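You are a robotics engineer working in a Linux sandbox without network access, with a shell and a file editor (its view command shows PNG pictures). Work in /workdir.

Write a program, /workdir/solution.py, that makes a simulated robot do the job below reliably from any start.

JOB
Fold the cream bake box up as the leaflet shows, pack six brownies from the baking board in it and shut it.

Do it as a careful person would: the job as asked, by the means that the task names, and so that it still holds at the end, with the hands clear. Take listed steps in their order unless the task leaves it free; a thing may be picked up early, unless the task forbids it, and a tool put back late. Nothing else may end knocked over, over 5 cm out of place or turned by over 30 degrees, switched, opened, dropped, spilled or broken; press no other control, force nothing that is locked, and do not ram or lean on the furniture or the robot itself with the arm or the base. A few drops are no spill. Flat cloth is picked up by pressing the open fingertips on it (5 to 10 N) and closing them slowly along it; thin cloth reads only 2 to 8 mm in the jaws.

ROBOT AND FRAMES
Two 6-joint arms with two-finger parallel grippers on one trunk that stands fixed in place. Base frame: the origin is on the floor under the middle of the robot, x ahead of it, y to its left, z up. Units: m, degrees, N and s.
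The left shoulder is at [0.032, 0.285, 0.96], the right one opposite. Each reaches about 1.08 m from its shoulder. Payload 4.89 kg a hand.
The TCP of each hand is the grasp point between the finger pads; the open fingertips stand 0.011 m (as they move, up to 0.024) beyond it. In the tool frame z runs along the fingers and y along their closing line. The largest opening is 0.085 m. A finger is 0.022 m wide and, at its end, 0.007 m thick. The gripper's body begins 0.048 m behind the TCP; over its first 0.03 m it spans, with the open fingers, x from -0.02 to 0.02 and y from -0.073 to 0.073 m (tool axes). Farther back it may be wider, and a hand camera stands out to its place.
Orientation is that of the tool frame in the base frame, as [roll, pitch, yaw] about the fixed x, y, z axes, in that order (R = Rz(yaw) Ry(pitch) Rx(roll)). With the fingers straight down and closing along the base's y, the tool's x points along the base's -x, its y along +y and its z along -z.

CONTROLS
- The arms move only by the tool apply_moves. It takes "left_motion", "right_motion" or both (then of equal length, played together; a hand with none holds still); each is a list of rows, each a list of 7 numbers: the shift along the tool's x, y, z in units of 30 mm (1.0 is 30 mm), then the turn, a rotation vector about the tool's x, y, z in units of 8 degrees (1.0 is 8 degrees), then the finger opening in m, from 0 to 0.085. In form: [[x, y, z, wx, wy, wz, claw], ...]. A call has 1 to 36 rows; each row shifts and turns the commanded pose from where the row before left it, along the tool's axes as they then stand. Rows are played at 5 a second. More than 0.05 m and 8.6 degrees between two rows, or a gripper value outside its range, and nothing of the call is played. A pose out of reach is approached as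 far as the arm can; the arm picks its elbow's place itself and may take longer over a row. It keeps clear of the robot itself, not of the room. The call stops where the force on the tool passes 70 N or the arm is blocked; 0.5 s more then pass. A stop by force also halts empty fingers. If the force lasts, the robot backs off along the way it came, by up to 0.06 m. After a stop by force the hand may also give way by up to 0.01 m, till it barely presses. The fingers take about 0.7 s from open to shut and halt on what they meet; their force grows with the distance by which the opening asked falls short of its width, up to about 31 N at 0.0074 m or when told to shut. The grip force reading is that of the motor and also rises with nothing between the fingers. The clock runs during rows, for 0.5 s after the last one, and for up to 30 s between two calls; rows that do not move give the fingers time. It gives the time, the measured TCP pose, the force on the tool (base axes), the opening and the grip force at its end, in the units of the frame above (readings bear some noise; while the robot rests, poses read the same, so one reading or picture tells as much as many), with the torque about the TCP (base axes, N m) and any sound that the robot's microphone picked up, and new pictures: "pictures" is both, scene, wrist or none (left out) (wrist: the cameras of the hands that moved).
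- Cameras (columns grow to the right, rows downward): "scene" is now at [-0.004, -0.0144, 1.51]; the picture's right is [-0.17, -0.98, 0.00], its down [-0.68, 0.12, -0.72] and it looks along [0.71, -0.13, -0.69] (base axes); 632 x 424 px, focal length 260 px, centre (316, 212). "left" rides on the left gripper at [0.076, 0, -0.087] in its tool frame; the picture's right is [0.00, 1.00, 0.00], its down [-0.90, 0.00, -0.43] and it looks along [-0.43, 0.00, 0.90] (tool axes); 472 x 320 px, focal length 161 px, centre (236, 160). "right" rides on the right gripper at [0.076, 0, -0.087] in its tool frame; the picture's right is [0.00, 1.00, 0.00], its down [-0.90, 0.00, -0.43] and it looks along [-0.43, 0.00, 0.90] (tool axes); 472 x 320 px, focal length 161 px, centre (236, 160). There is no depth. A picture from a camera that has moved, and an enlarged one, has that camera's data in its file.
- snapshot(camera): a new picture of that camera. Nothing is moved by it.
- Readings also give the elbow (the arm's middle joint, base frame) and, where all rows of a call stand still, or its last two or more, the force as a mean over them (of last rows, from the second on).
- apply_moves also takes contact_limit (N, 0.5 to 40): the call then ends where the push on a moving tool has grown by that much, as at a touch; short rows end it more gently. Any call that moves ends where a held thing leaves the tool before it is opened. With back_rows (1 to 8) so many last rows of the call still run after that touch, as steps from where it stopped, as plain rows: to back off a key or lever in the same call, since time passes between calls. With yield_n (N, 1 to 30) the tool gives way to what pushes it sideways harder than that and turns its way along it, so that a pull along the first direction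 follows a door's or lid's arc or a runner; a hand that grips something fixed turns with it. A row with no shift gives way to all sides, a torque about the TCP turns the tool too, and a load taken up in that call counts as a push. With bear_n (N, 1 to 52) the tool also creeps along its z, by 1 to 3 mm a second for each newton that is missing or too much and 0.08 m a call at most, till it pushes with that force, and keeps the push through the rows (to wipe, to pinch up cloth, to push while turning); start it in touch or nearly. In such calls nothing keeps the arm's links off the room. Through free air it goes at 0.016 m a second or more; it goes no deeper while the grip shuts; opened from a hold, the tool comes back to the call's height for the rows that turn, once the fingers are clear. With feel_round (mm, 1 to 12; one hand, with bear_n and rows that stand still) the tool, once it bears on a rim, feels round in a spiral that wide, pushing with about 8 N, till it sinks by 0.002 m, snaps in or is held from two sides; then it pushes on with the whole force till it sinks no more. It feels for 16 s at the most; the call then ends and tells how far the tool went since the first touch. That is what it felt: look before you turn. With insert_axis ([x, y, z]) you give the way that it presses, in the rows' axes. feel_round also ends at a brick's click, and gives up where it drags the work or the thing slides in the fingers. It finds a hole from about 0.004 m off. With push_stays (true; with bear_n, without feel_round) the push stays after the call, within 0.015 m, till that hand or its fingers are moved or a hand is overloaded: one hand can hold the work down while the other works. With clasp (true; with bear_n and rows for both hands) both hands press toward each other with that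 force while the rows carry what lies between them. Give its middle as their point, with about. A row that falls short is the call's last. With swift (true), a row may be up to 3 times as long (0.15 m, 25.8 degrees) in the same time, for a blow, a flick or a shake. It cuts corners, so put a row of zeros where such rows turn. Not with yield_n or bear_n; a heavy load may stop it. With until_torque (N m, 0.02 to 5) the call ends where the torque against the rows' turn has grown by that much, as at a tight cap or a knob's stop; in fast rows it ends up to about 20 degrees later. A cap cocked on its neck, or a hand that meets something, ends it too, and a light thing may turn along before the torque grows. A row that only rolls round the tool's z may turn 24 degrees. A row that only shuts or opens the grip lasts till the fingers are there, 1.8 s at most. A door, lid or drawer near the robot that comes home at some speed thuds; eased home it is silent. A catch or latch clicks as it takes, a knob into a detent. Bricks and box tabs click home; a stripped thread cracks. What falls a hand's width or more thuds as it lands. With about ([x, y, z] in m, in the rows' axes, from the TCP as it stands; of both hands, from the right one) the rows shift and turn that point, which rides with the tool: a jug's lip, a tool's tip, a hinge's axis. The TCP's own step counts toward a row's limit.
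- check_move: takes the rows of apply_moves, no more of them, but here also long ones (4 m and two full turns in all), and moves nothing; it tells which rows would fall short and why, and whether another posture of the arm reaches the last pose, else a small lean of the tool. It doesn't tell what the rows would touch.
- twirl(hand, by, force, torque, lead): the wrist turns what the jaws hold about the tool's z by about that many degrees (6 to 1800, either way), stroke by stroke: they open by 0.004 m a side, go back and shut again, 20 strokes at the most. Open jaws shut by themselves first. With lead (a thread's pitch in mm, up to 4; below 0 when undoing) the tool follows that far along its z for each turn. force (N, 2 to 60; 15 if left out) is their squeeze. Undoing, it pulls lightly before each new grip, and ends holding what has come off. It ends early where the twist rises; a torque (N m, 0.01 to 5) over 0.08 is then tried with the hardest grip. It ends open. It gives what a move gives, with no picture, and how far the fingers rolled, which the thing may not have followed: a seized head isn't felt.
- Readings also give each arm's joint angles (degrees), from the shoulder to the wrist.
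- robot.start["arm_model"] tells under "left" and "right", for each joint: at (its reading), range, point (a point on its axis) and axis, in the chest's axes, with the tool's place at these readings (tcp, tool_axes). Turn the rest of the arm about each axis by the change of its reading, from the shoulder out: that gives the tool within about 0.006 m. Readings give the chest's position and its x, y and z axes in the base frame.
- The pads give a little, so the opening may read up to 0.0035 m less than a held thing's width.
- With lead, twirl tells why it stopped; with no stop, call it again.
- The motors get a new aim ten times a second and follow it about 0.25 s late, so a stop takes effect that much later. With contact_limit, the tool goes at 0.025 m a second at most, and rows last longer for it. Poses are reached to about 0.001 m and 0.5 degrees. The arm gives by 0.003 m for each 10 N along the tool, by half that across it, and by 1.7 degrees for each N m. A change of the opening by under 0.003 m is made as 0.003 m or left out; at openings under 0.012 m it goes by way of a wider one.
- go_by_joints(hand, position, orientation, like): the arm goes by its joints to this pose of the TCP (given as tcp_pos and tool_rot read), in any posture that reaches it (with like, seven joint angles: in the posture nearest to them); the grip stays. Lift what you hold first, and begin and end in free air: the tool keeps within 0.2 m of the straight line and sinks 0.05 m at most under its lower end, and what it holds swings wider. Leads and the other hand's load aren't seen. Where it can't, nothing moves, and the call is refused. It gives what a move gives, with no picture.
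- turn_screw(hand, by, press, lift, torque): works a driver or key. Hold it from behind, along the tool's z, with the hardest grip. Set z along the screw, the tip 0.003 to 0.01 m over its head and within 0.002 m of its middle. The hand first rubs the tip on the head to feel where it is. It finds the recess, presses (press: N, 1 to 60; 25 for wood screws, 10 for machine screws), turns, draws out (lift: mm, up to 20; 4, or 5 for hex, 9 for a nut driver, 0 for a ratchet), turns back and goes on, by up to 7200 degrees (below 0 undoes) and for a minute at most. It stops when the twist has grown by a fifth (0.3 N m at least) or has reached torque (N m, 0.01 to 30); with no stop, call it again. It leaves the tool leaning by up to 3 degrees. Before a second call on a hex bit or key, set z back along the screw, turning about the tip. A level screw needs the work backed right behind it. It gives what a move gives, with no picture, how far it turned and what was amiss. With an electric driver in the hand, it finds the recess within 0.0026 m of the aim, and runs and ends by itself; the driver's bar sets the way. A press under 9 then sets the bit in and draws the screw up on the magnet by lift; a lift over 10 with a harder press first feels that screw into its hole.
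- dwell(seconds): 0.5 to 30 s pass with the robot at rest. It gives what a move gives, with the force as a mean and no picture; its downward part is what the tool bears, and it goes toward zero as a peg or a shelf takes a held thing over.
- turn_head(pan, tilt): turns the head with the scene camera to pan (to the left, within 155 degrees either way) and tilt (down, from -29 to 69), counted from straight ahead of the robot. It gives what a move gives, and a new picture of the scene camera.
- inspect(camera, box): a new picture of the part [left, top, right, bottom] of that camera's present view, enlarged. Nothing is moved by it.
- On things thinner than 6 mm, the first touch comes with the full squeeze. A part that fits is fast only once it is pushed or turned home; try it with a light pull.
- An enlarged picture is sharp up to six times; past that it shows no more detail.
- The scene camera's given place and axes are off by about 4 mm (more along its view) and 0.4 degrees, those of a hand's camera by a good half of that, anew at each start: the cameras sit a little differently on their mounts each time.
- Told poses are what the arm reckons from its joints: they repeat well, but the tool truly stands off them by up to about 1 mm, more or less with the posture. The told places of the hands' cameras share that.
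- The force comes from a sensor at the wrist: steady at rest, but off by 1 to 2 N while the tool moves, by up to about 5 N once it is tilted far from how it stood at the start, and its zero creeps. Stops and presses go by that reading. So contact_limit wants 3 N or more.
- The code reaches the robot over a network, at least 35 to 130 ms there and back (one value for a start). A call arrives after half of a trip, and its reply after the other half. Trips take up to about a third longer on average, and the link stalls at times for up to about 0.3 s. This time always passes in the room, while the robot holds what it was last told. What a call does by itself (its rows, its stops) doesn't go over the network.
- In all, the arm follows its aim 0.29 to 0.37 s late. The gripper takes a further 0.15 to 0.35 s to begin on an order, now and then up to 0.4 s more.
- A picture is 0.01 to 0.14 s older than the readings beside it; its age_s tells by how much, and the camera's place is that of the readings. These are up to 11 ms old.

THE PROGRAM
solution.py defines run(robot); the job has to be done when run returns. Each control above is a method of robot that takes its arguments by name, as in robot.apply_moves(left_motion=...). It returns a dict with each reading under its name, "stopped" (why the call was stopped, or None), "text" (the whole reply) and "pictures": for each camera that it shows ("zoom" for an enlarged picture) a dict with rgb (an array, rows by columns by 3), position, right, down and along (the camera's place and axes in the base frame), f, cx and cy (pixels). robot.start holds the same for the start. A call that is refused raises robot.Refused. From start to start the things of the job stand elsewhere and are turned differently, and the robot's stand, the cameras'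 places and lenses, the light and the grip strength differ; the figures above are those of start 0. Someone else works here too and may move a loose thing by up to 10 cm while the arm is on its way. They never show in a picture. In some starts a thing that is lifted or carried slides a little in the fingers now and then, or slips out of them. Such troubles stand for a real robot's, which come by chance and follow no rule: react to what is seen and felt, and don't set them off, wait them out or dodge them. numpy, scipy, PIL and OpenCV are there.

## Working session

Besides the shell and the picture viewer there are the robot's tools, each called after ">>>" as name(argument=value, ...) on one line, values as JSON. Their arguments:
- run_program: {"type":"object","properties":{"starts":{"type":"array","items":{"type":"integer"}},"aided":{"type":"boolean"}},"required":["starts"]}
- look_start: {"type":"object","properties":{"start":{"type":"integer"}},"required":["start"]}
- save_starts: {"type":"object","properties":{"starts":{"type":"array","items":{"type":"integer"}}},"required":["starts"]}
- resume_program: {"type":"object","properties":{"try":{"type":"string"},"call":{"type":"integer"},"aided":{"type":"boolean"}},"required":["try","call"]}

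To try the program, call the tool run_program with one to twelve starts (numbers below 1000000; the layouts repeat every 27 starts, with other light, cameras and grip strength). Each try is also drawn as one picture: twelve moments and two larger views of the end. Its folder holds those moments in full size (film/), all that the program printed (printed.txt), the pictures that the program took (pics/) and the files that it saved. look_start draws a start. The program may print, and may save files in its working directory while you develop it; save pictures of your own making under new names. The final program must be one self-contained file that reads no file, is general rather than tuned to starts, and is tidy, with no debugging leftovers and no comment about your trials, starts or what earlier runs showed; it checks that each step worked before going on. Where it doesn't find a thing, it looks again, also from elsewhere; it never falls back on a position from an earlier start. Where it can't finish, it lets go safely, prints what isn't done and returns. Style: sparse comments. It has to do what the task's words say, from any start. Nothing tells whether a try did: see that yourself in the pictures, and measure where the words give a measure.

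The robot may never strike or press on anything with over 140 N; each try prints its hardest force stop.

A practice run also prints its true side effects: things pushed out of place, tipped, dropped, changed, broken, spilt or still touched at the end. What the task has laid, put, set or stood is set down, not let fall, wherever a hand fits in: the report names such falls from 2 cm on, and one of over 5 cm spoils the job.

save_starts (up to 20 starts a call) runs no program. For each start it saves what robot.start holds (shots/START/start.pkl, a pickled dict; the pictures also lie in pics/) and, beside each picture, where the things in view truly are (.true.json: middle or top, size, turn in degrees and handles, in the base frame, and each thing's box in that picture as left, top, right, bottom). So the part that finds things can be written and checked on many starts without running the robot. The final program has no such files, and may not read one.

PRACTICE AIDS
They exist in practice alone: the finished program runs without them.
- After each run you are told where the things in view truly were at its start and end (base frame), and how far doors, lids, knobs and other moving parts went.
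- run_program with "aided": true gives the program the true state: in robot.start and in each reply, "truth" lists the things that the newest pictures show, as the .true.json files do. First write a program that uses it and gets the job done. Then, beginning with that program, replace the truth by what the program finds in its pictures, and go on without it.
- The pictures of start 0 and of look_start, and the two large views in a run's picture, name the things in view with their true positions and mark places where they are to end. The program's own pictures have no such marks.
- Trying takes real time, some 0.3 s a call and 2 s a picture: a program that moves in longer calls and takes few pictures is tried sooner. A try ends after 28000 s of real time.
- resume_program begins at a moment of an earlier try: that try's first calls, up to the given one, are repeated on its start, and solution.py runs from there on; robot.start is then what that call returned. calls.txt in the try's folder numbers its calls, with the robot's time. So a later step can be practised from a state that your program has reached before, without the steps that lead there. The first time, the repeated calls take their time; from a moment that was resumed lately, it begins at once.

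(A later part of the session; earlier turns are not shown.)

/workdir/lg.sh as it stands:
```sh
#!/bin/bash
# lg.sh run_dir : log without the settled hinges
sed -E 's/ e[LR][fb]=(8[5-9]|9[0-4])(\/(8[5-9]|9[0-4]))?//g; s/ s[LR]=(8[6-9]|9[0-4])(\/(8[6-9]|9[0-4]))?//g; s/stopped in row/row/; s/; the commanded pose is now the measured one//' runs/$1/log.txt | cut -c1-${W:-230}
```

```bash
cd /workdir; sed -n 400,560p src/e_job.py; cat src/f_pack.py
```

```text
                yield from ((hand, way) for way in either_way([hover, near, pressed, *slide], -X))

        hand, (near, *slide) = self.approach(ways())
        self.hands.go({hand: [near]}, guard=7)
        self.hands.go({hand: slide})
        self.box = at_frame(self.box, Frame(*goal.origin, self.box['yaw']))
        self.park()
        self.look()

    def carry(self, goal):
        """Pinch a side wall and slide the box to goal."""
        def ways():
            frames = [self.frame, *self.way_to(goal), goal]
            walls = [s for _, s in SIDES if self.box['side', s] > 60]
            for lean, hand, s in itertools.product((0, 20, -20), HANDS, walls):
                stroke = carry_stroke(frames, s, lean)
                yield from ((hand, way) for way in either_way(stroke, -X))

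        hand, (down, pinch, *slide, release, up) = self.approach(ways())
        self.hands.go({hand: [down]}, guard=7)
        self.hands.go({hand: [pinch] * 2})
        if not 1 < self.hands.pose(hand).gap < 6:
            raise Trouble('the wall is not between the fingers')
        self.hands.laden = hand
        self.hands.go({hand: slide})
        self.hands.laden = None
        self.box = at_frame(self.box, goal)
        self.hands.go({hand: [release, release, up]})
        self.park()
        self.look()

    def stands_well(self):
        depth, yaw = self.stand
        return (abs(self.table.local(self.frame.origin)[0] - depth) < 15
                and abs(wrap(self.box['yaw'] - self.table.yaw - yaw)) < 8)

    def move_box(self, depth, yaw, folds=()):
        """Stand the box so far from the table's edge and turned so."""
        self.unpin()
        self.find_goods()
        self.stand, goal = (depth, yaw), self.station(depth, yaw, folds)
        self.repeat('moving the box', lambda: apart(self.box, at_frame(self.box, goal)) < 12,
                    lambda _: self.carry(goal))

    # ---- folding

    def fold_side(self, s, ways, at):
        side, ears = ('side', s), [ear for ear in EARS if ear[1] == s]
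        self.fold(ways, at, {side: 85, **dict.fromkeys(ears, -28)}, {side: (0, 120), **dict.fromkeys(ears, (-60, 10))})

    def fold_first_side(self, attempt):
        """Pull the blank to the table's edge till a side overhangs it, and fold that side."""
        yaw, outline = wrap(self.box['yaw'] - self.table.yaw), self.frame.local(CARD.points(self.box))
        along = 1.3 * yaw
        at = 30, along / 2, 3

        def ways(box):
            return first_side_ways(box, self.table, along, overbend(attempt))

        def overhangs():
            shift = self.table.local(self.frame.origin) - self.table.local(goal.origin)
            return -14 < shift[0] < 10 and abs(shift[1]) < 10

        self.unpin()
        depth, now, _ = self.table.local(self.frame.origin)
        depth -= self.table.local(self.frame.world((-120, along, 0)))[0] + 34
        places = [self.table.child(depth, now + extra, yaw) for extra in sorted(range(-200, 201, 20), key=abs)]
        places = [place for place in places if self.clearance(place.world(outline)) > 12]
        goal = next(filter(self.can_fold(ways, at), places), None)
        if not goal:
            raise Trouble('there is no room for the blank')
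        self.repeat('pulling the blank to the edge', overhangs, lambda _: self.drag(goal))
        self.fold_side(-1, ways, at)

    def second_side_ways(self, top):
        return lambda box: crease_ways(box, self.table, 1, (86.5, -50), X, 51.5, top, 25)

    def ear_ways(self, ear):
        return lambda box: ear_ways(box, self.table, *ear[1:])

    def front_ways(self, box):
        return lift_ways(box, self.table, (0, -91.5), -Y, 91.5, 30, 88, 0, 40)

    def fold_sides(self):
        self.repeat('folding a side', lambda: self.box['side', -1] > 76, self.fold_first_side)
        folds = [self.second_side_ways(168), *map(self.ear_ways, EARS), self.front_ways,
                 lambda box: twist_ways(box, self.table, 36), lambda box: roll_ways(box, self.table)]
        self.move_box(15, -90, [self.can_fold(ways, TRAY_PIN) for ways in folds])
        self.repeat('folding a side', lambda: self.box['side', 1] > 76,
                    lambda attempt: self.fold_side(1, self.second_side_ways(overbend(attempt)), TRAY_PIN))

    def fold_ears(self):
        for ear in EARS:
            self.repeat('folding an ear', lambda: self.box[ear] > 78,
                        lambda _: self.fold(self.ear_ways(ear), TRAY_PIN, {ear: 92}, {ear: (-50, 130)}))

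    def fold_front(self):
        def step(_):
            creased = self.box['top'] + self.box['inner'] > 35
            self.repeat('lifting the front wall', lambda: self.box['front'] > (25 if creased else 31),
                        lambda _: self.fold(self.front_ways, TRAY_PIN, {'front': 40}, {'front': (0, 80)}), 3)
            if not creased:
                self.fold(lambda box: twist_ways(box, self.table, self.box['front']), TRAY_PIN,
                          {'front': 38, 'top': 49}, {'front': (10, 70), 'top': (0, 90)})
            rolled = {'front': 90, 'top': 80, 'inner': 100, **dict.fromkeys(SIDES + EARS, 90)}
            self.fold(lambda box: roll_ways(box, self.table), TRAY_PIN, rolled,
                      {'front': (0, 100), 'inner': (0, 130), 'top': (0, 110)}, (0, -50, 50))

        self.repeat('rolling the front wall', lambda: self.box['front'] > 80, step, 6)

    def seat_front(self):
        def ways(stroke, *options):
            return [(hand, way) for option in options for hand in (RIGHT, LEFT)
                    for way in either_way(stroke(self.frame, *option), -self.table.R[:, 1])]

        def work(ways):
            hand, (near, *rest) = self.approach(ways)
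            self.hands.go({hand: [near]}, guard=7)
            self.hands.go({hand: rest})
            self.park()

        def step(attempt):
            if attempt:
                work(ways(squeeze_stroke, *(((0, 45, -45)[attempt % 3], lean) for lean in (0, 15, -15))))
            work(ways(seat_stroke, (-X, 0), (-X, 15)))
            self.box.update(front=90, top=90, inner=90)
            self.loose -= {'front', 'top', 'inner'}
            self.look()

        self.move_box(150, 0)
        self.repeat('locking the front wall', lambda: self.hands.clicks >= 2 and self.box['top'] == 90, step, 5)

    def fold_lid_flaps(self):
        def flap_ways(top):
            return lambda box: lift_ways(box, self.table, (0, 315.3), Y, 70, 27, top, 15, 70)

        def wing_ways(s, top):
            return lambda box: crease_ways(box, self.table, s, (s * 82.1, 277), s * X, 42.4, top, 1)

        folds = [self.can_fold(ways, LID_PIN) for ways in (flap_ways(165), wing_ways(-1, 95), wing_ways(1, 95))]
        self.move_box(245, 90, folds)
        self.repeat("folding the lid's flap", lambda: self.box['flap'] > 84,
                    lambda attempt: self.fold(flap_ways(overbend(attempt) - 3), LID_PIN,
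                                              {'flap': 92}, {'flap': (0, 120)}))
        # The wings keep most of their spring: it is their rub on the side walls that holds the lid shut.
        for wing in WINGS:
            self.repeat('folding a wing', lambda: self.box[wing] > 33,
                        lambda _: self.fold(wing_ways(wing[1], 95), LID_PIN, {wing: 46}, {wing: (0, 90)}))

    def lid_ways(self, box, hands=(RIGHT, LEFT), top=66, rises=(42, 55), start=-5):
        return [(hand, way) for rise in rises for hand in hands for way in either_way(
            crease_stroke(box, (25 * side_of(box, self.table, hand), 91.5), Y, 223, top, 25, rise, start),
            SIDE[hand] * self.table.R[:, 1])]

    def raise_lid(self):
        unknown = {'back': (0, 60), 'lid': (-10, 20)}
        self.repeat('raising the lid', lambda: self.box['back'] + self.box['lid'] > 12,
                    lambda _: self.fold(self.lid_ways, LIFT_PIN, {'back': 22, 'lid': 0}, unknown))

    # ---- packing

    def in_box(self):
        return [at_frame(PACKED, self.frame.child(*place)) for place in self.packed]

    def note_packed(self, brownie):
        self.packed.append((*self.frame.local(frame_of(brownie).origin)[:2], brownie['yaw'] - self.box['yaw']))

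    def find_strays(self, picture):
        """Note the missing brownies that this picture shows, in the box or out of it."""
        for brownie in self.in_box() + self.brownies:
            picture.strike_out(brownie)
        self.brownies += find_brownies(picture, self.table, self.floor_at)[:6 - len(self.brownies) - len(self.packed)]

    def shows(self, picture, brownie):
        """Whether the picture bears out a brownie in the box, as far as its top is in clear view."""
        top = top_of(brownie)
        clear = (CARD.first_hit(self.box, picture.eye, top)[0] > 1) & (picture.read(1 - picture.grey, top) > 0.5)
        for other in self.in_box():
            clear &= np.isinf(BROWNIE.first_hit(other, picture.eye, top)[0]) | (other == brownie)
        return clear.sum() < 10 or picture.read(picture.brown, top[clear]).mean() > 0.5

    def count_brownies(self):
        """Make sure of the brownies in the box and on the board, and look farther for any that are missing."""
        def missing():
            return len(self.brownies) + len(self.packed) < 6

        self.park()
        picture = self.eyes.zoom(self.frame.world([(x, y, 0) for x, y in rectangle(-90, 90, -90, 90)]), 90)
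        self.packed = [place for place, brownie in zip(self.packed, self.in_box()) if self.shows(picture, brownie)]
        self.find_goods()
        if missing():
            self.find_strays(picture)
        places = np.array([self.frame.origin, frame_of(self.board).origin])
        if missing():
            self.find_strays(self.eyes.zoom(places, 260))
        for place in places:
            for picture in self.from_above(place, 300) if missing() else []:
                self.find_strays(picture)

    def slots(self, across, others):
        """The next free place in each half of the box for a brownie that is held across this width."""
        box, length, slots = self.frame, 95 - across, []
        taken = np.vstack([*map(BROWNIE.points, others), box.world([(0, 200, 0)])])
        for s in (1, -1):
            later = max(0, 2 - sum(s * box.local(frame_of(state).origin)[0] > 0 for state in filter(inside, others)))
            places = ((y, box.child(s * (across / 2 + 6.5), y + length / 2, -90), room) for room in range(7, 1, -1)
                      for y in range(FLAP_ROOM, 83 - length - later * (43 + room)))
            slots += itertools.islice(((y, place) for y, place, room in places
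                                       if gap_to(taken, at_frame(self.box, place), (length, across)) >= room), 1)
        return [Frame(*place.origin[:2], TABLE + 3, place.yaw) for _, place in sorted(slots, key=lambda slot: slot[0])]

    def descent(self, take):
        return [self.raised(take + unit(take.p * (1, 1, 0)) * -60), take + 50 * UP]

    def ferry(self, start, end, lean, across, low=LOW):
        """The poses that carry a brownie: low over the table, higher only where the box's wall is near."""
        poses, swing = [], end.yaw - start.yaw
        for t in np.linspace(0, 1, 2 + int(max(np.linalg.norm(end.origin - start.origin) / 25, abs(swing) / 8))):
            x, y, _ = start.origin + (end.origin - start.origin) * t
            near = gap_to(vec(x, y, 0), self.box, (176, 186)) < 75
            spot = Frame(x, y, HIGH if near else low, start.yaw + swing * t)
            poses.append(brownie_grip(spot, lean, across - SQUEEZE))
        return poses

    def packing_way(self, brownie):
        """The hand, the grip's frames on the brownie and in the box, its lean and its width; or None."""
        others = [state for state in self.brownies + self.in_box() if state is not brownie]
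        things = np.vstack([CARD.points(self.box), *map(BROWNIE.points, others)])
        for across, extra in ((52, 0), (43, 90)):
            options = self.slots(across, others), (12, 0, 20, 27), (RIGHT, LEFT), (0, 180), (0, -180, 180)
            for slot, lean, hand, spin, flip in itertools.product(*options):
                end, lean = slot.child(0, 0, spin), lean * cos(spin)
                start = Frame(*frame_of(brownie).origin, end.yaw + wrap(brownie['yaw'] + extra - end.yaw, 180) + flip)
                take, put = brownie_grip(start, lean, across + 14), brownie_grip(end, lean, across + 4)
                if abs(start.yaw - end.yaw) < 200 and min(hand_gap(take, things), hand_gap(put, things)) > 0.5:
                    path = [*self.descent(take), take, *self.ferry(start, end, lean, across), put, self.raised(put)]
                    if self.hands.could(hand, path):
                        return hand, start, end, lean, across

    def hover_over(self, brownie):
        """Bring a hand over the brownie and look closely; returns the way to pack it."""
        for _ in range(3):
            way = self.packing_way(brownie)
            if not way:
                raise Trouble('there is no way to take a brownie into the box')
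            hand, start, end, lean, across = way
            self.park(OTHER[hand])
            _, hover = self.reach([(hand, self.descent(brownie_grip(start, lean, across + 14)))])
            self.hands.go({hand: hover})
            seen = fit_brownie(brownie, self.eyes.snap(hand), 15)
            if not seen:
                raise Trouble('the brownie is not where it was')
            shift, swing = distance(seen, brownie), wrap(seen['yaw'] - brownie['yaw'], 180)
            brownie.update(seen)
            if shift < 7 and abs(swing) < 12:
                return hand, Frame(*frame_of(seen).origin, start.yaw + swing), end, lean, across
        raise Trouble('the brownie does not stay in place')

    def lower(self, hand, spot, lean, across):
        """Lower the held brownie till it stands on the spot."""
        down = brownie_grip(spot, lean, across - SQUEEZE) + 1.5 * UP
        try:
            self.hands.go({hand: slow(10, [down])}, guard=4)
        except Trouble:
            if self.hands.pose(hand).p[2] > down.p[2] + 13:
                raise

    def release(self, hand, across):
        self.hands.go({hand: [self.hands.aim[hand].opened(across + 4)] * 2})

    def draw_out(self, hand):
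        self.hands.go({hand: slow(15, [self.hands.aim[hand] + 62 * UP])})

    def put_back(self, hand, start, end, lean, across):
        """Take a brownie that is on its way to the box back to where it stood."""
        path = self.ferry(start, end, lean, across, HIGH)
        here = np.argmin([np.linalg.norm(pose.p[:2] - self.hands.aim[hand].p[:2]) for pose in path])
        with contextlib.suppress(Trouble):
            self.hands.go({hand: slow(30, path[here::-1])})
            self.lower(hand, start, lean, across)
        self.release(hand, across)
        self.draw_out(hand)

    def straighten(self, hand, slot, across):
        """Look at the brownie between the open jaws; if it has slid in them, shift it to its slot."""
        brownie, picture = at_frame(PACKED, slot.child(0, 0, 90 * (across < 50))), self.eyes.snap(hand)
        if not self.shows(picture, brownie):
            return
        seen = settle_brownie(brownie, picture, {'x': 6, 'y': 6, 'yaw': 2})
        off = slot.local(frame_of(seen).origin)[0] if seen and seen['support'] > 0.55 else 0
        if abs(off) > 4:
            loose = self.hands.aim[hand]
            tight, shift = loose.opened(across - SQUEEZE), -off * slot.R[:, 0]
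            self.hands.go({hand: [tight, tight, *slow(3, [tight + shift]), loose + shift, loose + shift]})
        self.note_packed(brownie)

    def pack_one(self, brownie):
        hands = self.hands
        hand, start, end, lean, across = way = self.hover_over(brownie)
        take, path = brownie_grip(start, lean, across + 14), self.ferry(start, end, lean, across)
        hands.go({hand: [take + 28 * UP]})
        hands.go({hand: [take]}, guard=4)
        try:
            hands.go({hand: [brownie_grip(start, lean, across - SQUEEZE)] * 2})
            hands.go({hand: [*slow(12, path[:1]), *slow(30, path[1:])]})
            self.check_box()
            self.lower(hand, end, lean, across)
        except Trouble:
            self.put_back(*way)
            raise
        self.release(hand, across)
        self.straighten(hand, end, across)
        self.draw_out(hand)

    def pack(self):
        def all_packed():
            self.count_brownies()
            return len(self.packed) >= 6

        def turn_of(brownie):
            tries = sum(distance(brownie, other) < 15 for other in failures)
            return tries // 2, not inside(brownie), -np.hypot(brownie['x'], brownie['y'] + 420)

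        def may_stay(brownie):
            fits = inside(brownie) and self.frame.local(BROWNIE.points(brownie))[:, 1].min() > FLAP_ROOM - 6
            pictures = self.from_above(frame_of(brownie).origin, 180) if fits else []
            return any(fit_brownie(brownie, picture, 10) for picture in pictures)

        def step(_):
            for brownie in sorted(self.brownies, key=turn_of):
                if self.packing_way(brownie):
                    failures.append(brownie)
                    self.pack_one(brownie)
                    return failures.pop()
                if may_stay(brownie):
                    return self.note_packed(brownie)
            raise Trouble('no brownie that can be packed is to be seen')

        failures = []
        self.move_box(125, 90)
        self.repeat('packing', all_packed, step, 16)

    # ---- shutting

    def bend_back_wall(self, _):
        """Crease the back wall upright while the box is held down by a side wall."""
        def ways(hand):
            start = self.box['back'] + self.box['lid'] * 0.75 - 6
            return lambda box: self.lid_ways(box, [hand], 101, (55, 68), start)

        def rim(hand):
            return -86.5 * side_of(self.frame, self.table, hand), -45, 53

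        hand = next((hand for hand in (RIGHT, LEFT) if any(self.teams(self.frame, ways(hand), rim(hand)))), RIGHT)
        self.fold(ways(hand), rim(hand), {'back': 45, 'lid': 3}, {'back': (10, 75), 'lid': (-10, 30)})
        self.unpin()

    def tuck_wings(self, _):
        """Both hands press the wings in and draw the lid over by them, till they are inside the side walls."""
        strokes = {}
        for hand in HANDS:
            stroke = wing_stroke(self.frame, side_of(self.frame, self.table, hand), self.box['back'], self.box['lid'],
                                 min(self.box[wing] for wing in WINGS))
            _, strokes[hand] = self.reach([(hand, stroke)])
        self.check_box()
        self.expect({'back': 90, 'lid': 60, **dict.fromkeys(WINGS, 88)}, LID_RANGES)
        self.hands.go(strokes)
        self.park()
        self.look()

    def press_lid(self, _):
        """One hand pushes the lid down while the other steers its flap in behind the front wall."""
        def steer_ways(hand):
            s = side_of(self.frame, self.table, hand)
            return [(hand, way) for lean in (0.3, 0.15)
                    for way in either_way(steer_stroke(self.frame, s, lean), -self.table.R[:, 0])]

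        def push_ways():
            for hand in (RIGHT, LEFT):
                if any(self.could(*way) for way in steer_ways(OTHER[hand])):
                    stroke = push_stroke(self.frame, side_of(self.frame, self.table, hand), min(self.box['lid'], 70))
                    yield from ((hand, way) for way in either_way(stroke, -self.table.R[:, 0]))

        pusher, (touch, first, *lower) = self.approach(push_ways())
        self.hands.go({pusher: [touch, first]})
        self.hands.pressing = {pusher: first}
        guide, steer = self.reach(steer_ways(OTHER[pusher]))
        self.hands.go({guide: steer[:3]})
        self.hands.go({guide: steer[3:5], pusher: lower[:2]})
        self.hands.pressing = {pusher: lower[1]}
        self.hands.go({guide: steer[5:]})
        self.hands.pressing = {}
        self.expect({'back': 90, 'lid': 91, 'flap': 90}, {'back': (80, 95), 'lid': (50, 95)}, (0, -130, 50))
        self.hands.go({pusher: lower[2:-1]}, guard=15)
        self.hands.go({pusher: lower[-1:] * 25})
        self.lid_home = self.hands.pose(pusher).p[2] - lower[-1].p[2] < 11
        self.hands.go({pusher: slow(8, [lower[-1] + 30 * UP])})
        self.park()
        self.robot.dwell(seconds=5)
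        self.look()

    def shut(self):
        def tucked():
            return self.box['back'] > 80 and min(self.box[wing] for wing in WINGS) > 68

        def home():
            return self.lid_home and self.box['back'] + self.box['lid'] > 172

        self.repeat('bending the back wall', lambda: self.box['back'] > 33, self.bend_back_wall)
        self.repeat('tucking the wings in', tucked, self.tuck_wings)
        self.repeat('shutting the lid', home, self.press_lid)


def run(robot):
    job = Job(robot)
    steps = [('find the blank and the brownies', job.survey), ('fold the sides up', job.fold_sides),
             ('fold the ears in', job.fold_ears), ('roll the front wall', job.fold_front),
             ('lock the front wall', job.seat_front), ("fold the lid's flap and wings", job.fold_lid_flaps),
             ('raise the lid', job.raise_lid), ('pack the brownies', job.pack), ('shut the box', job.shut)]
    for k, (name, step) in enumerate(steps):
        try:
            step()
        except (Trouble, robot.Refused) as trouble:
            print(f'Stopped: {trouble}. Not done: {", ".join(name for name, _ in steps[k:])}.')
            with contextlib.suppress(Trouble, robot.Refused):
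                job.let_go()
            return
    print('The box is folded, packed with six brownies and shut.')
```

```bash
cd /workdir; cat dbg.py; W=190 bash lg.sh 052_start37 | tail -70
```

```text
# ======== development layer
import builtins,time,traceback
np.set_printoptions(legacy='1.25')
np.set_printoptions(suppress=True,precision=1,linewidth=200)
T0=time.time()
def print(*a):
    with open('log.txt','a') as f: builtins.print(*a,file=f)
NAMES={'front wall':'front','wall top':'top','inner wall':'inner','back wall':'back','lid':'lid','lid flap':'flap'}
for w,s_ in(('left',-1),('right',1)): NAMES.update({f'{w} side':('side',s_),f'{w} lid wing':('wing',s_),f'{w} back ear':('ear',s_,1),f'{w} front ear':('ear',s_,-1)})
def short(h): return h if isinstance(h,str) else h[0][0]+'LR'[h[1]>0]+('' if len(h)<3 else 'fb'[h[2]>0])
def true_state(truth):
    T={t['name'][15:]:t for t in truth or [] if t['name'].startswith('cream')}
    out={NAMES[k]:t['now'] for k,t in T.items() if 'now' in t}
    M={'left side':(-86.5,0),'right side':(86.5,0),'back wall':(0,91.5),'front wall':(0,-91.5)}
    if abs(out.get('back',9))<1:
        M['lid']=(0,142.7)
        if abs(out.get('lid',9))<1: M.update({'lid flap':(0,315.3),'left lid wing':(-82.1,229.5),'right lid wing':(82.1,229.5)})
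    a=[M[k] for k in M if k in T]; b=[T[k]['pivot'][:2] for k in M if k in T]
    if '' in T: a.append((0,0)); b.append(T['']['centre'][:2])
    if len(a)>1:
        a=np.array(a)@[1,1j]; b=np.array(b)@[1000,1000j]
        w=np.sum((b-b.mean())*np.conj(a-a.mean())); w/=abs(w); o=b.mean()-w*a.mean()
        out.update(x=o.real,y=o.imag,yaw=np.degrees(np.angle(w)))
    return out
class Spy:
    def __init__(s,robot): s._r=robot; s.start=dict(robot.start); s.Refused=robot.Refused; s.n=RESUME['n'] if RESUME else 0; s.truth=None; s.t=0; s.last=None
    def __getattr__(s,name):
        def call(**k):
            s.n+=1; r=getattr(s._r,name)(**k)
            if name=='apply_moves' and s.truth and not any(f.name in('view','from_above') for f in traceback.extract_stack()): s.truth=None
            if r.get('truth') is not None and r.get('pictures'): s.truth=list({t['name'] if t['name']!='brownie' else str(np.round(t['centre'],2)):t for t in (s.truth or [])+r['truth']}.values())
            if r.get('pictures'): s.last=list(r['pictures'].values())[0]
            s.t=r.get('time_s',s.t)
            if name=='check_move':
                if 'every row' not in r['text']: print(f'   #{s.n} check',' '.join(r['text'].split())[:170])
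            elif name=='apply_moves':
                extra=[l for l in r['text'].split('\n') if not l.startswith(('time_s','left_','right_','chest','head','left joints','right joints','stops so far'))]
                extra=[l for l in extra if not l.startswith('hardest press')]
                if any('arm' in l for l in extra): extra.append(str({h[0]:r[h+'_joint angles'] for h in HANDS}))
                if extra: print(f'   #{s.n} !',' | '.join(extra).replace('; the commanded pose is now the measured one','').replace('the held thing left the tool','left')[:330])
                F={h[0]:np.round(r[h+'_wrist_force']).astype(int).tolist() for h in HANDS if h+'_motion' in k and np.linalg.norm(r[h+'_wrist_force'])>6 and h not in JOB.hands.pressing}
                if F and VERBOSE: print(f'   #{s.n} force',F)
                if TRACE and min(r[h+'_tcp_pos'][2] for h in HANDS if h+'_motion' in k and h not in JOB.hands.pressing or h+'_motion' in k and len(k)==1)<TRACE_Z and len(list(k.values())[0])>min(2,TRACE_ROWS-1) and TRACE_IF(): s.peek(r,k)
            return r
        return call
    def peek(s,r,k):
        T={}; ims=[]
        for cam in TRACE_CAMS:
            s.n+=1
            if cam=='scene':
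                px=JOB.eyes.wide.project(JOB.frame.world((0,TRACE_AT,50))); q=s._r.inspect(camera='scene',box=[int(v) for v in(*np.maximum(px-(66,50),0),*np.minimum(px+(66,50),(632,424)))])
            else: q=s._r.snapshot(camera=next(h for h in HANDS if h+'_motion' in k and (h not in JOB.hands.pressing or len(k)==1)) if cam=='hand' else cam)
            T.update(true_state(q.get('truth'))); im=list(q['pictures'].values())[0]['rgb']
            cv2.imwrite(f'peek_{s.n:03d}.jpg',cv2.putText(cv2.resize(im[:,:,::-1],(400,300)),str(s.n),(5,20),0,.6,(0,255,255),2))
        print(f'    peek#{s.n}',' '.join(f"{short(h)}={v:.1f}" for h,v in T.items() if h in (*TRACE,'x','y','yaw')),{h[0]:(JOB.frame.local(vec(*r[h+'_tcp_pos'])*1000).round().astype(int).tolist(),np.round(r[h+'_wrist_force']@JOB.frame.R).astype(int).tolist(),round(r[h+'_finger_gap']*1000)) for h in HANDS if h+'_motion' in k})
TRACE_IN=None
_rep=Job.repeat
TRIES=None
def repeat(j,what,done,step,tries=5): return _rep(j,what,done,step,TRIES or tries)
Job.repeat=repeat
def TRACE_IF(): return not TRACE_IN or any(f.name in TRACE_IN for f in traceback.extract_stack()) and not any(f.name in('reach','park','pin','unpin','carry') for f in traceback.extract_stack())
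_go=Hands.go
def go(h,paths,guard=None):
    global ROWS
    ROWS=TRACE_ROWS if TRACE and TRACE_IF() else 36
    try: return _go(h,paths,guard)
    finally: ROWS=36
Hands.go=go; TRACE_ROWS=8
TRACE=None; TRACE_Z=1.0; TRACE_CAMS=['scene']; TRACE_AT=50
def compare(state,support):
    t=true_state(JOB.robot.truth); o=''
    if 'x' in t:
        e=frame_of({**t,'z':TABLE}).local(frame_of(state).origin); o=f"e=({e[0]:.1f},{e[1]:.1f},{wrap(state['yaw']-t['yaw']):.1f})"
    o+=f' sup={support:.2f}'
    for h in CARD.hinges:
        if h in JOB.loose or abs(t.get(h,state[h])-state[h])>4: o+=f" {short(h)}={state[h]:.0f}"+(f"/{t[h]:.0f}" if h in t else '')
    return o
_find=Job.find_box
def find_box(j,pictures,reach):
    guess=dict(j.box); former=dict(j.former); t0=time.process_time()
    state,support=_find(j,pictures,reach)
    who=traceback.extract_stack()[-2].name
    text=compare(state,support)
    if who=='box_in_place': text=' '.join(text.split()[:2])+f' d={apart(state,guess):.1f}'
    print(f'  #{j.robot.n} t={j.robot.t:.0f} {"here" if who=="box_in_place" else who}{reach or ""}',text)
    DUMP.append(dict(n=j.robot.n,guess=guess,guesses=[guess]+[{**guess,**former}]*bool(former),loose=list(j.loose),unknown=dict(j.unknown),state=dict(state),truth=true_state(j.robot.truth),
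        mounts={k:v.copy() for k,v in j.eyes.mounts.items()},pics=[(p.n,p.camera,p.solids) for p in pictures],reach=reach))
    return state,support
Job.find_box=find_box
_pic=Eyes.picture
def picture(e,data,camera):
    p=_pic(e,data,camera); p.n=e.robot.n; p.camera=camera; p.solids=[x.astype(np.float32) for h in HANDS for x in e.hands.solids(h)]; return p
Eyes.picture=picture
_blank=Job.find_blank
def find_blank(j,mounts,pictures=()):
    ok=_blank(j,mounts,pictures); print(f'  #{j.robot.n} blank',ok,compare(j.box,0)[:22],*(m for m,_ in mounts)); return ok
Job.find_blank=find_blank
DUMP=[]
_fb=fit_brownie
def fit_brownie(guess,picture,reach): return _told(_fb(guess,picture,reach),guess)
_sb=settle_brownie
def settle_brownie(guess,picture,slack): return _told(_sb(guess,picture,slack),guess)
def _told(o,guess):
    who=traceback.extract_stack()[-3].name
    if who in('hover_over','pack_one','straighten'):
        t=[b for b in JOB.robot.truth or [] if b['name']=='brownie']; t=min(t,key=lambda b:np.hypot(b['centre'][0]*1000-guess['x'],b['centre'][1]*1000-guess['y'])) if t else None
        print(f'  #{JOB.robot.n} {who}',o and f"d=({o['x']-guess['x']:.1f},{o['y']-guess['y']:.1f},{wrap(o['yaw']-guess['yaw'],180):.0f}) sup={o['support']:.2f}",t and berr(o or guess,t))
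        if not o or SAVE: cv2.imwrite(f'fb_{JOB.robot.n:03d}.png',JOB.robot.last['rgb'][:,:,::-1])
    return o
SAVE=False; LETGO=True
def berr(o,t): return f"err=({o['x']-t['centre'][0]*1000:.1f},{o['y']-t['centre'][1]*1000:.1f},z{o['z']+11.3-t['centre'][2]*1000:.0f},{wrap(o['yaw']-t['yaw'],180):.0f})"
_fp=Job.count_brownies
def find_packed(j):
    _fp(j); L=lambda p:'(%.0f,%.0f)'%tuple(j.frame.local(p)[:2])
    t=[vec(*b['centre'])*1000 for b in j.robot.truth or [] if b['name']=='brownie']
    print(f'  #{j.robot.n} t={j.robot.t:.0f} out={len(j.brownies)} in',' '.join('(%.0f,%.0f)%.0f'%(x,y,wrap(a+90,180)) for x,y,a in j.packed),'true',' '.join(L(p)+(f'z{p[2]:.0f}' if p[2]>757 else '') for p in t if np.abs(j.frame.local(p)[:2]).max()<100))
Job.count_brownies=find_packed
_sh=Job.shows
def shows(j,picture,b):
    top=top_of(b); clear=(CARD.first_hit(j.box,picture.eye,top)[0]>1)&(picture.read(1-picture.grey,top)>.5)
    for o in j.in_box(): clear&=np.isinf(BROWNIE.first_hit(o,picture.eye,top)[0])|(o==b)
    v=picture.read(picture.brown,top[clear]).mean() if clear.any() else -1; r=_sh(j,picture,b)
    with open('shows.txt','a') as f: builtins.print(picture.camera,j.robot.n,clear.sum(),round(float(v),2),file=f)
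    if not r or v<.6: print(f'  #{j.robot.n} shows {picture.camera} n={clear.sum()} v={v:.2f}'); cv2.imwrite(f'fb_{JOB.robot.n:03d}.png',JOB.robot.last['rgb'][:,:,::-1])
    return r
Job.shows=shows
_draw=Hands.go
def go2(h,paths,guard=None):
    r=_draw(h,paths,guard)
    if traceback.extract_stack()[-2].name=='press_lid' and max(map(len,paths.values()))>25:
        hand=next(iter(paths)); print(f'  #{h.robot.n} home short={h.pose(hand).p[2]-h.aim[hand].p[2]:.1f} F={h.force(hand)}')
    return r
Hands.go=go2
def snapshot_state(j,k):
    r=lambda d:{a:round(float(b),2) for a,b in d.items()}
    return dict(k=k,n=j.robot.n,box=r(j.box),loose=list(j.loose),table=[*j.table.origin.tolist(),float(j.table.yaw)],board=r(j.board),brownies=[r(b) for b in j.brownies],
        mounts={a:b.tolist() for a,b in j.eyes.mounts.items()},clicks=j.hands.clicks,rest={h:q.tolist() for h,q in j.hands.rest_joints.items()},model=j.robot.start['arm_model'],
        gaps={h:j.hands.aim[h].gap for h in HANDS},
        pressing={h:(q.p.tolist(),q.R.tolist(),q.gap,q.pace,j.pinned_at) for h,q in j.hands.pressing.items()},extra={a:getattr(j,a) for a in('packed','stand') if hasattr(j,a)})
def run(robot):
    global JOB
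    import pickle
    robot=Spy(robot)
    if RESUME:
        robot.start['arm_model']=RESUME['model']
        if 'left_tcp_pos' not in robot.start: robot.start.update(robot.dwell(seconds=.5))
    j=JOB=Job(robot); first=0
    if RESUME:
        R=RESUME; j.box=R['box']; j.loose=set(R['loose']); j.table=Frame(*R['table']); j.board=R['board']; j.brownies=R['brownies']; j.hands.clicks=R['clicks']; first=R['k']
        j.hands.rest_joints={h:np.array(q) for h,q in R['rest'].items()}
        for a,b in R['mounts'].items(): j.eyes.mounts[a][:]=b
        for h in HANDS: j.hands.aim[h].gap=R['gaps'][h]
        for h,(p,RR,g,pace,at) in R.get('pressing',{}).items(): j.hands.pressing[h]=j.hands.aim[h]=Pose(p,np.array(RR),g,pace); j.pinned_at=at if isinstance(at,tuple) else tuple(j.frame.local(at).round())
        j.packed=[tuple(p) if not isinstance(p,dict) else (*j.frame.local(frame_of(p).origin)[:2],p['yaw']-j.box['yaw']) for p in R.get('extra',{}).get('packed',[])]
        j.eyes.snap('scene'); j.stand=R.get('extra',{}).get('stand',{2:(15,-90),3:(15,-90),4:(15,-90),5:(150,0),6:(245,90),7:(245,90),8:(125,90)}.get(first))
    steps='survey fold_sides fold_ears fold_front seat_front fold_lid_flaps raise_lid pack shut'.split()
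    for k,name in list(enumerate(steps))[first:LAST]:
        if k:
            with open('states.txt','a') as f: builtins.print(repr(snapshot_state(j,k)),file=f)
        print(f'== {k} {name} #{robot.n} t={robot.t:.0f} real={time.time()-T0:.0f}')
        try: getattr(j,name)()
        except Exception as e:
            print('STOP',name,repr(e))
            if not isinstance(e,Trouble): print(traceback.format_exc()[-900:])
            elif LETGO: j.let_go()
            break
        if len(j.brownies)+len(j.packed)!=6 and k<7: print('  brownies?',len(j.brownies))
        if k==0: print('  table',j.table.origin,round(j.table.yaw,1),j.frame.origin,len(j.brownies))
    else:
        if LAST and LAST<9:
            with open('states.txt','a') as f: builtins.print(repr(snapshot_state(j,LAST)),file=f)
    pickle.dump(DUMP,open('dump.pkl','wb'))
    print(f'== end #{robot.n} t={robot.t:.0f} real={time.time()-T0:.0f}')
   #51 force {'l': [-9, 0, 8]}
  #54 t=89 look e=(1.5,1.1,0.3) sup=0.96 eLf=-26/-26 eLb=-26
   #55 ! row 2 (right hand): left
FAULT move 3 carry [-7.9 71.   0. ] -9
  #71 t=107 here e=(1.4,1.1,0.3) sup=0.97 d=1.4
  #77 t=118 look e=(0.8,1.1,0.1) sup=0.97 eLf=-26 eLb=-26/-26
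  #80 t=122 here e=(22.7,-62.7,8.8) sup=0.07 d=5.5
  #81 t=122 here110 e=(0.8,1.0,0.5) sup=0.94 d=93.7
moving the box: the box has been moved; trying again
  #85 t=129 look e=(18.5,-64.5,7.5) sup=0.07 eLf=-26 eLb=-26/-26
  #87 t=131 look130 e=(0.8,1.1,0.2) sup=0.96 eLf=-26 eLb=-26/-26
  #90 t=135 here e=(0.9,1.1,0.4) sup=0.96 d=0.2
  #96 t=149 look  sup=0.96 eLf=-25/-26 eLb=-26
  #102 t=155 here e=(-1.1,1.3,0.0) sup=0.92 d=0.2
   #104 force {'l': [-3, -2, 32]}
  #105 t=160 here e=(-1.2,-0.3,0.1) sup=0.80 d=1.9
  #106 t=160 here110 e=(-1.1,2.6,0.1) sup=0.77 d=1.3
   #109 force {'r': [-5, -9, 6]}
  #112 t=184 look e=(-1.1,-1.6,0.2) sup=0.74 eLf=-24/-26 eLb=-26/-26 sR=97/85 eRf=-1 eRb=-13/-14
  #114 t=187 look130 e=(-0.6,3.0,0.3) sup=0.82 eLf=-26/-26 eLb=-26/-26 sR=100/85 eRf=-15 eRb=-15/-14
== 2 fold_ears #114 t=187 real=282
   #115 ! row 2 (left hand): left
FAULT move 6 pin [17.  67.8  0. ] -9
  #121 t=201 here e=(-0.8,1.8,0.1) sup=0.92 d=1.9
  #127 t=212 look e=(-0.8,1.1,0.2) sup=0.92 eLf=-25/-26 eLb=-26 sR=99 eRf=-16 eRb=-16
  #131 t=218 here e=(66.2,6.6,11.2) sup=0.05 d=10.8
  #132 t=218 here110 e=(-0.9,0.5,0.3) sup=0.91 d=94.5
folding an ear: the box has been moved; trying again
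  #136 t=226 look e=(70.9,4.9,6.6) sup=0.07 eLf=-26/-26 eLb=-26 sR=100 eRf=-15 eRb=-15
  #138 t=227 look130 e=(-0.7,1.4,0.2) sup=0.94 eLf=-26/-26 eLb=-26 sR=100 eRf=-16 eRb=-16
FAULT board
FAULT board
FAULT move 7 carry [-2.3 73.2  0. ] -7
  #153 t=248 here e=(-0.9,1.1,0.3) sup=0.91 d=0.4
  #159 t=259 look e=(-0.7,1.1,0.4) sup=0.95 eLf=-26/-26 eLb=-26 sR=99 eRf=-16/-14 eRb=-16
  #162 t=263 here e=(64.2,33.9,8.1) sup=0.05 d=11.2
  #163 t=263 here110 e=(-0.6,0.9,0.3) sup=0.93 d=90.5
moving the box: the box has been moved; trying again
  #167 t=269 look e=(70.8,25.1,6.7) sup=0.03 eLf=-26/-26 eLb=-26 sR=100 eRf=-16/-14 eRb=-16
  #169 t=271 look130 e=(-0.6,1.2,0.4) sup=0.95 eLf=-27/-26 eLb=-26 sR=100 eRf=-16/-14 eRb=-16
  #172 t=274 here e=(-0.7,1.0,0.3) sup=0.94 d=0.2
  #178 t=287 look  sup=0.93 sL=85 eLf=-26/-26 eLb=-26 sR=98 eRf=-16 eRb=-15
  #182 t=293 here e=(-1.1,0.6,0.2) sup=0.89 d=1.6
   #184 force {'r': [-3, -2, 28]}
  #185 t=298 here e=(-0.9,-2.1,0.4) sup=0.77 d=4.5
  #186 t=298 here110 e=(-0.8,-2.2,0.4) sup=0.79 d=4.7
  #191 t=313 look e=(-0.7,-2.6,0.4) sup=0.78 sL=85/88 eLf=-26 eLb=83/89 sR=100/85 eRf=-16/-14 eRb=-15/-14
  #193 t=315 look130 e=(-0.5,-2.8,0.6) sup=0.78 sL=85/88 eLf=-27 eLb=76/89 sR=99/85 eRf=-16/-14 eRb=-15/-14
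  #199 t=332 look e=(-0.8,-2.7,0.5) sup=0.79 sL=85/88 eLf=-26 eLb=82/93 sR=100/85 eRf=-16/-14 eRb=-15/-14
  #201 t=334 look130 e=(-0.5,-2.8,0.5) sup=0.80 sL=85/88 eLf=-27 eLb=79/93 sR=99/85 eRf=-16/-14 eRb=-15/-14
  #207 t=349 look e=(-0.6,-2.7,0.5) sup=0.80 sL=85/89 eLb=79/93 sR=97/85 eRf=-16/-14 eRb=-15/-14
  #209 t=350 look130 e=(-0.6,-2.9,0.6) sup=0.80 sL=85/89 eLb=80/93 sR=100/85 eRf=-16/-14 eRb=-15/-14
   #210 ! row 2 (right hand): left
  #217 t=364 here e=(-0.9,0.8,0.2) sup=0.90 d=4.4
   #219 force {'l': [-5, -4, 36]}
  #220 t=370 here e=(-0.6,-2.8,0.4) sup=0.72 d=0.6
  #221 t=370 here110 e=(-0.4,-2.9,0.5) sup=0.76 d=0.6
  #226 t=388 look e=(-0.4,-2.8,0.3) sup=0.74 eLb=80/93 sR=98/86 eRf=-16 eRb=69/88
  #228 t=389 look130 e=(-0.4,-2.9,0.4) sup=0.77 eLb=80/93 sR=99/86 eRf=-16 eRb=69/88
  #234 t=407 look e=(-0.9,-2.8,0.4) sup=0.73 eLb=80/93 sR=98/86 eRf=-16 eRb=75/92
  #236 t=409 look130 e=(-0.7,-2.9,0.4) sup=0.78 eLb=80/93 sR=99/86 eRf=-16 eRb=72/92
  #242 t=426 look e=(-0.6,-2.9,0.2) sup=0.76 eLb=80/93 sR=97/86 eRf=-16 eRb=79/95
  #244 t=428 look130 e=(-0.6,-3.3,0.3) sup=0.77 eLb=80/93 sR=98/86 eRf=-16 eRb=73/95
  #250 t=446 look e=(-0.6,-3.2,0.1) sup=0.72 eLb=80/93 sR=98/86 eRf=-16 eRb=76/97
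  #252 t=448 look130 e=(-0.3,-3.3,0.1) sup=0.78 eLb=80/93 sR=99/86 eRf=-16 eRb=73/97
  #258 t=467 look e=(-0.3,-3.4,0.1) sup=0.76 eLb=80/93 sR=97/86 eRf=-16 eRb=79/98
  #260 t=468 look130 e=(-0.3,-3.7,0.2) sup=0.77 eLb=80/93 sR=99/86 eRf=-16 eRb=76/98
STOP fold_ears Trouble('folding an ear did not work')
   #261 ! row 5 (left hand): left
== end #264 t=478 real=726
```

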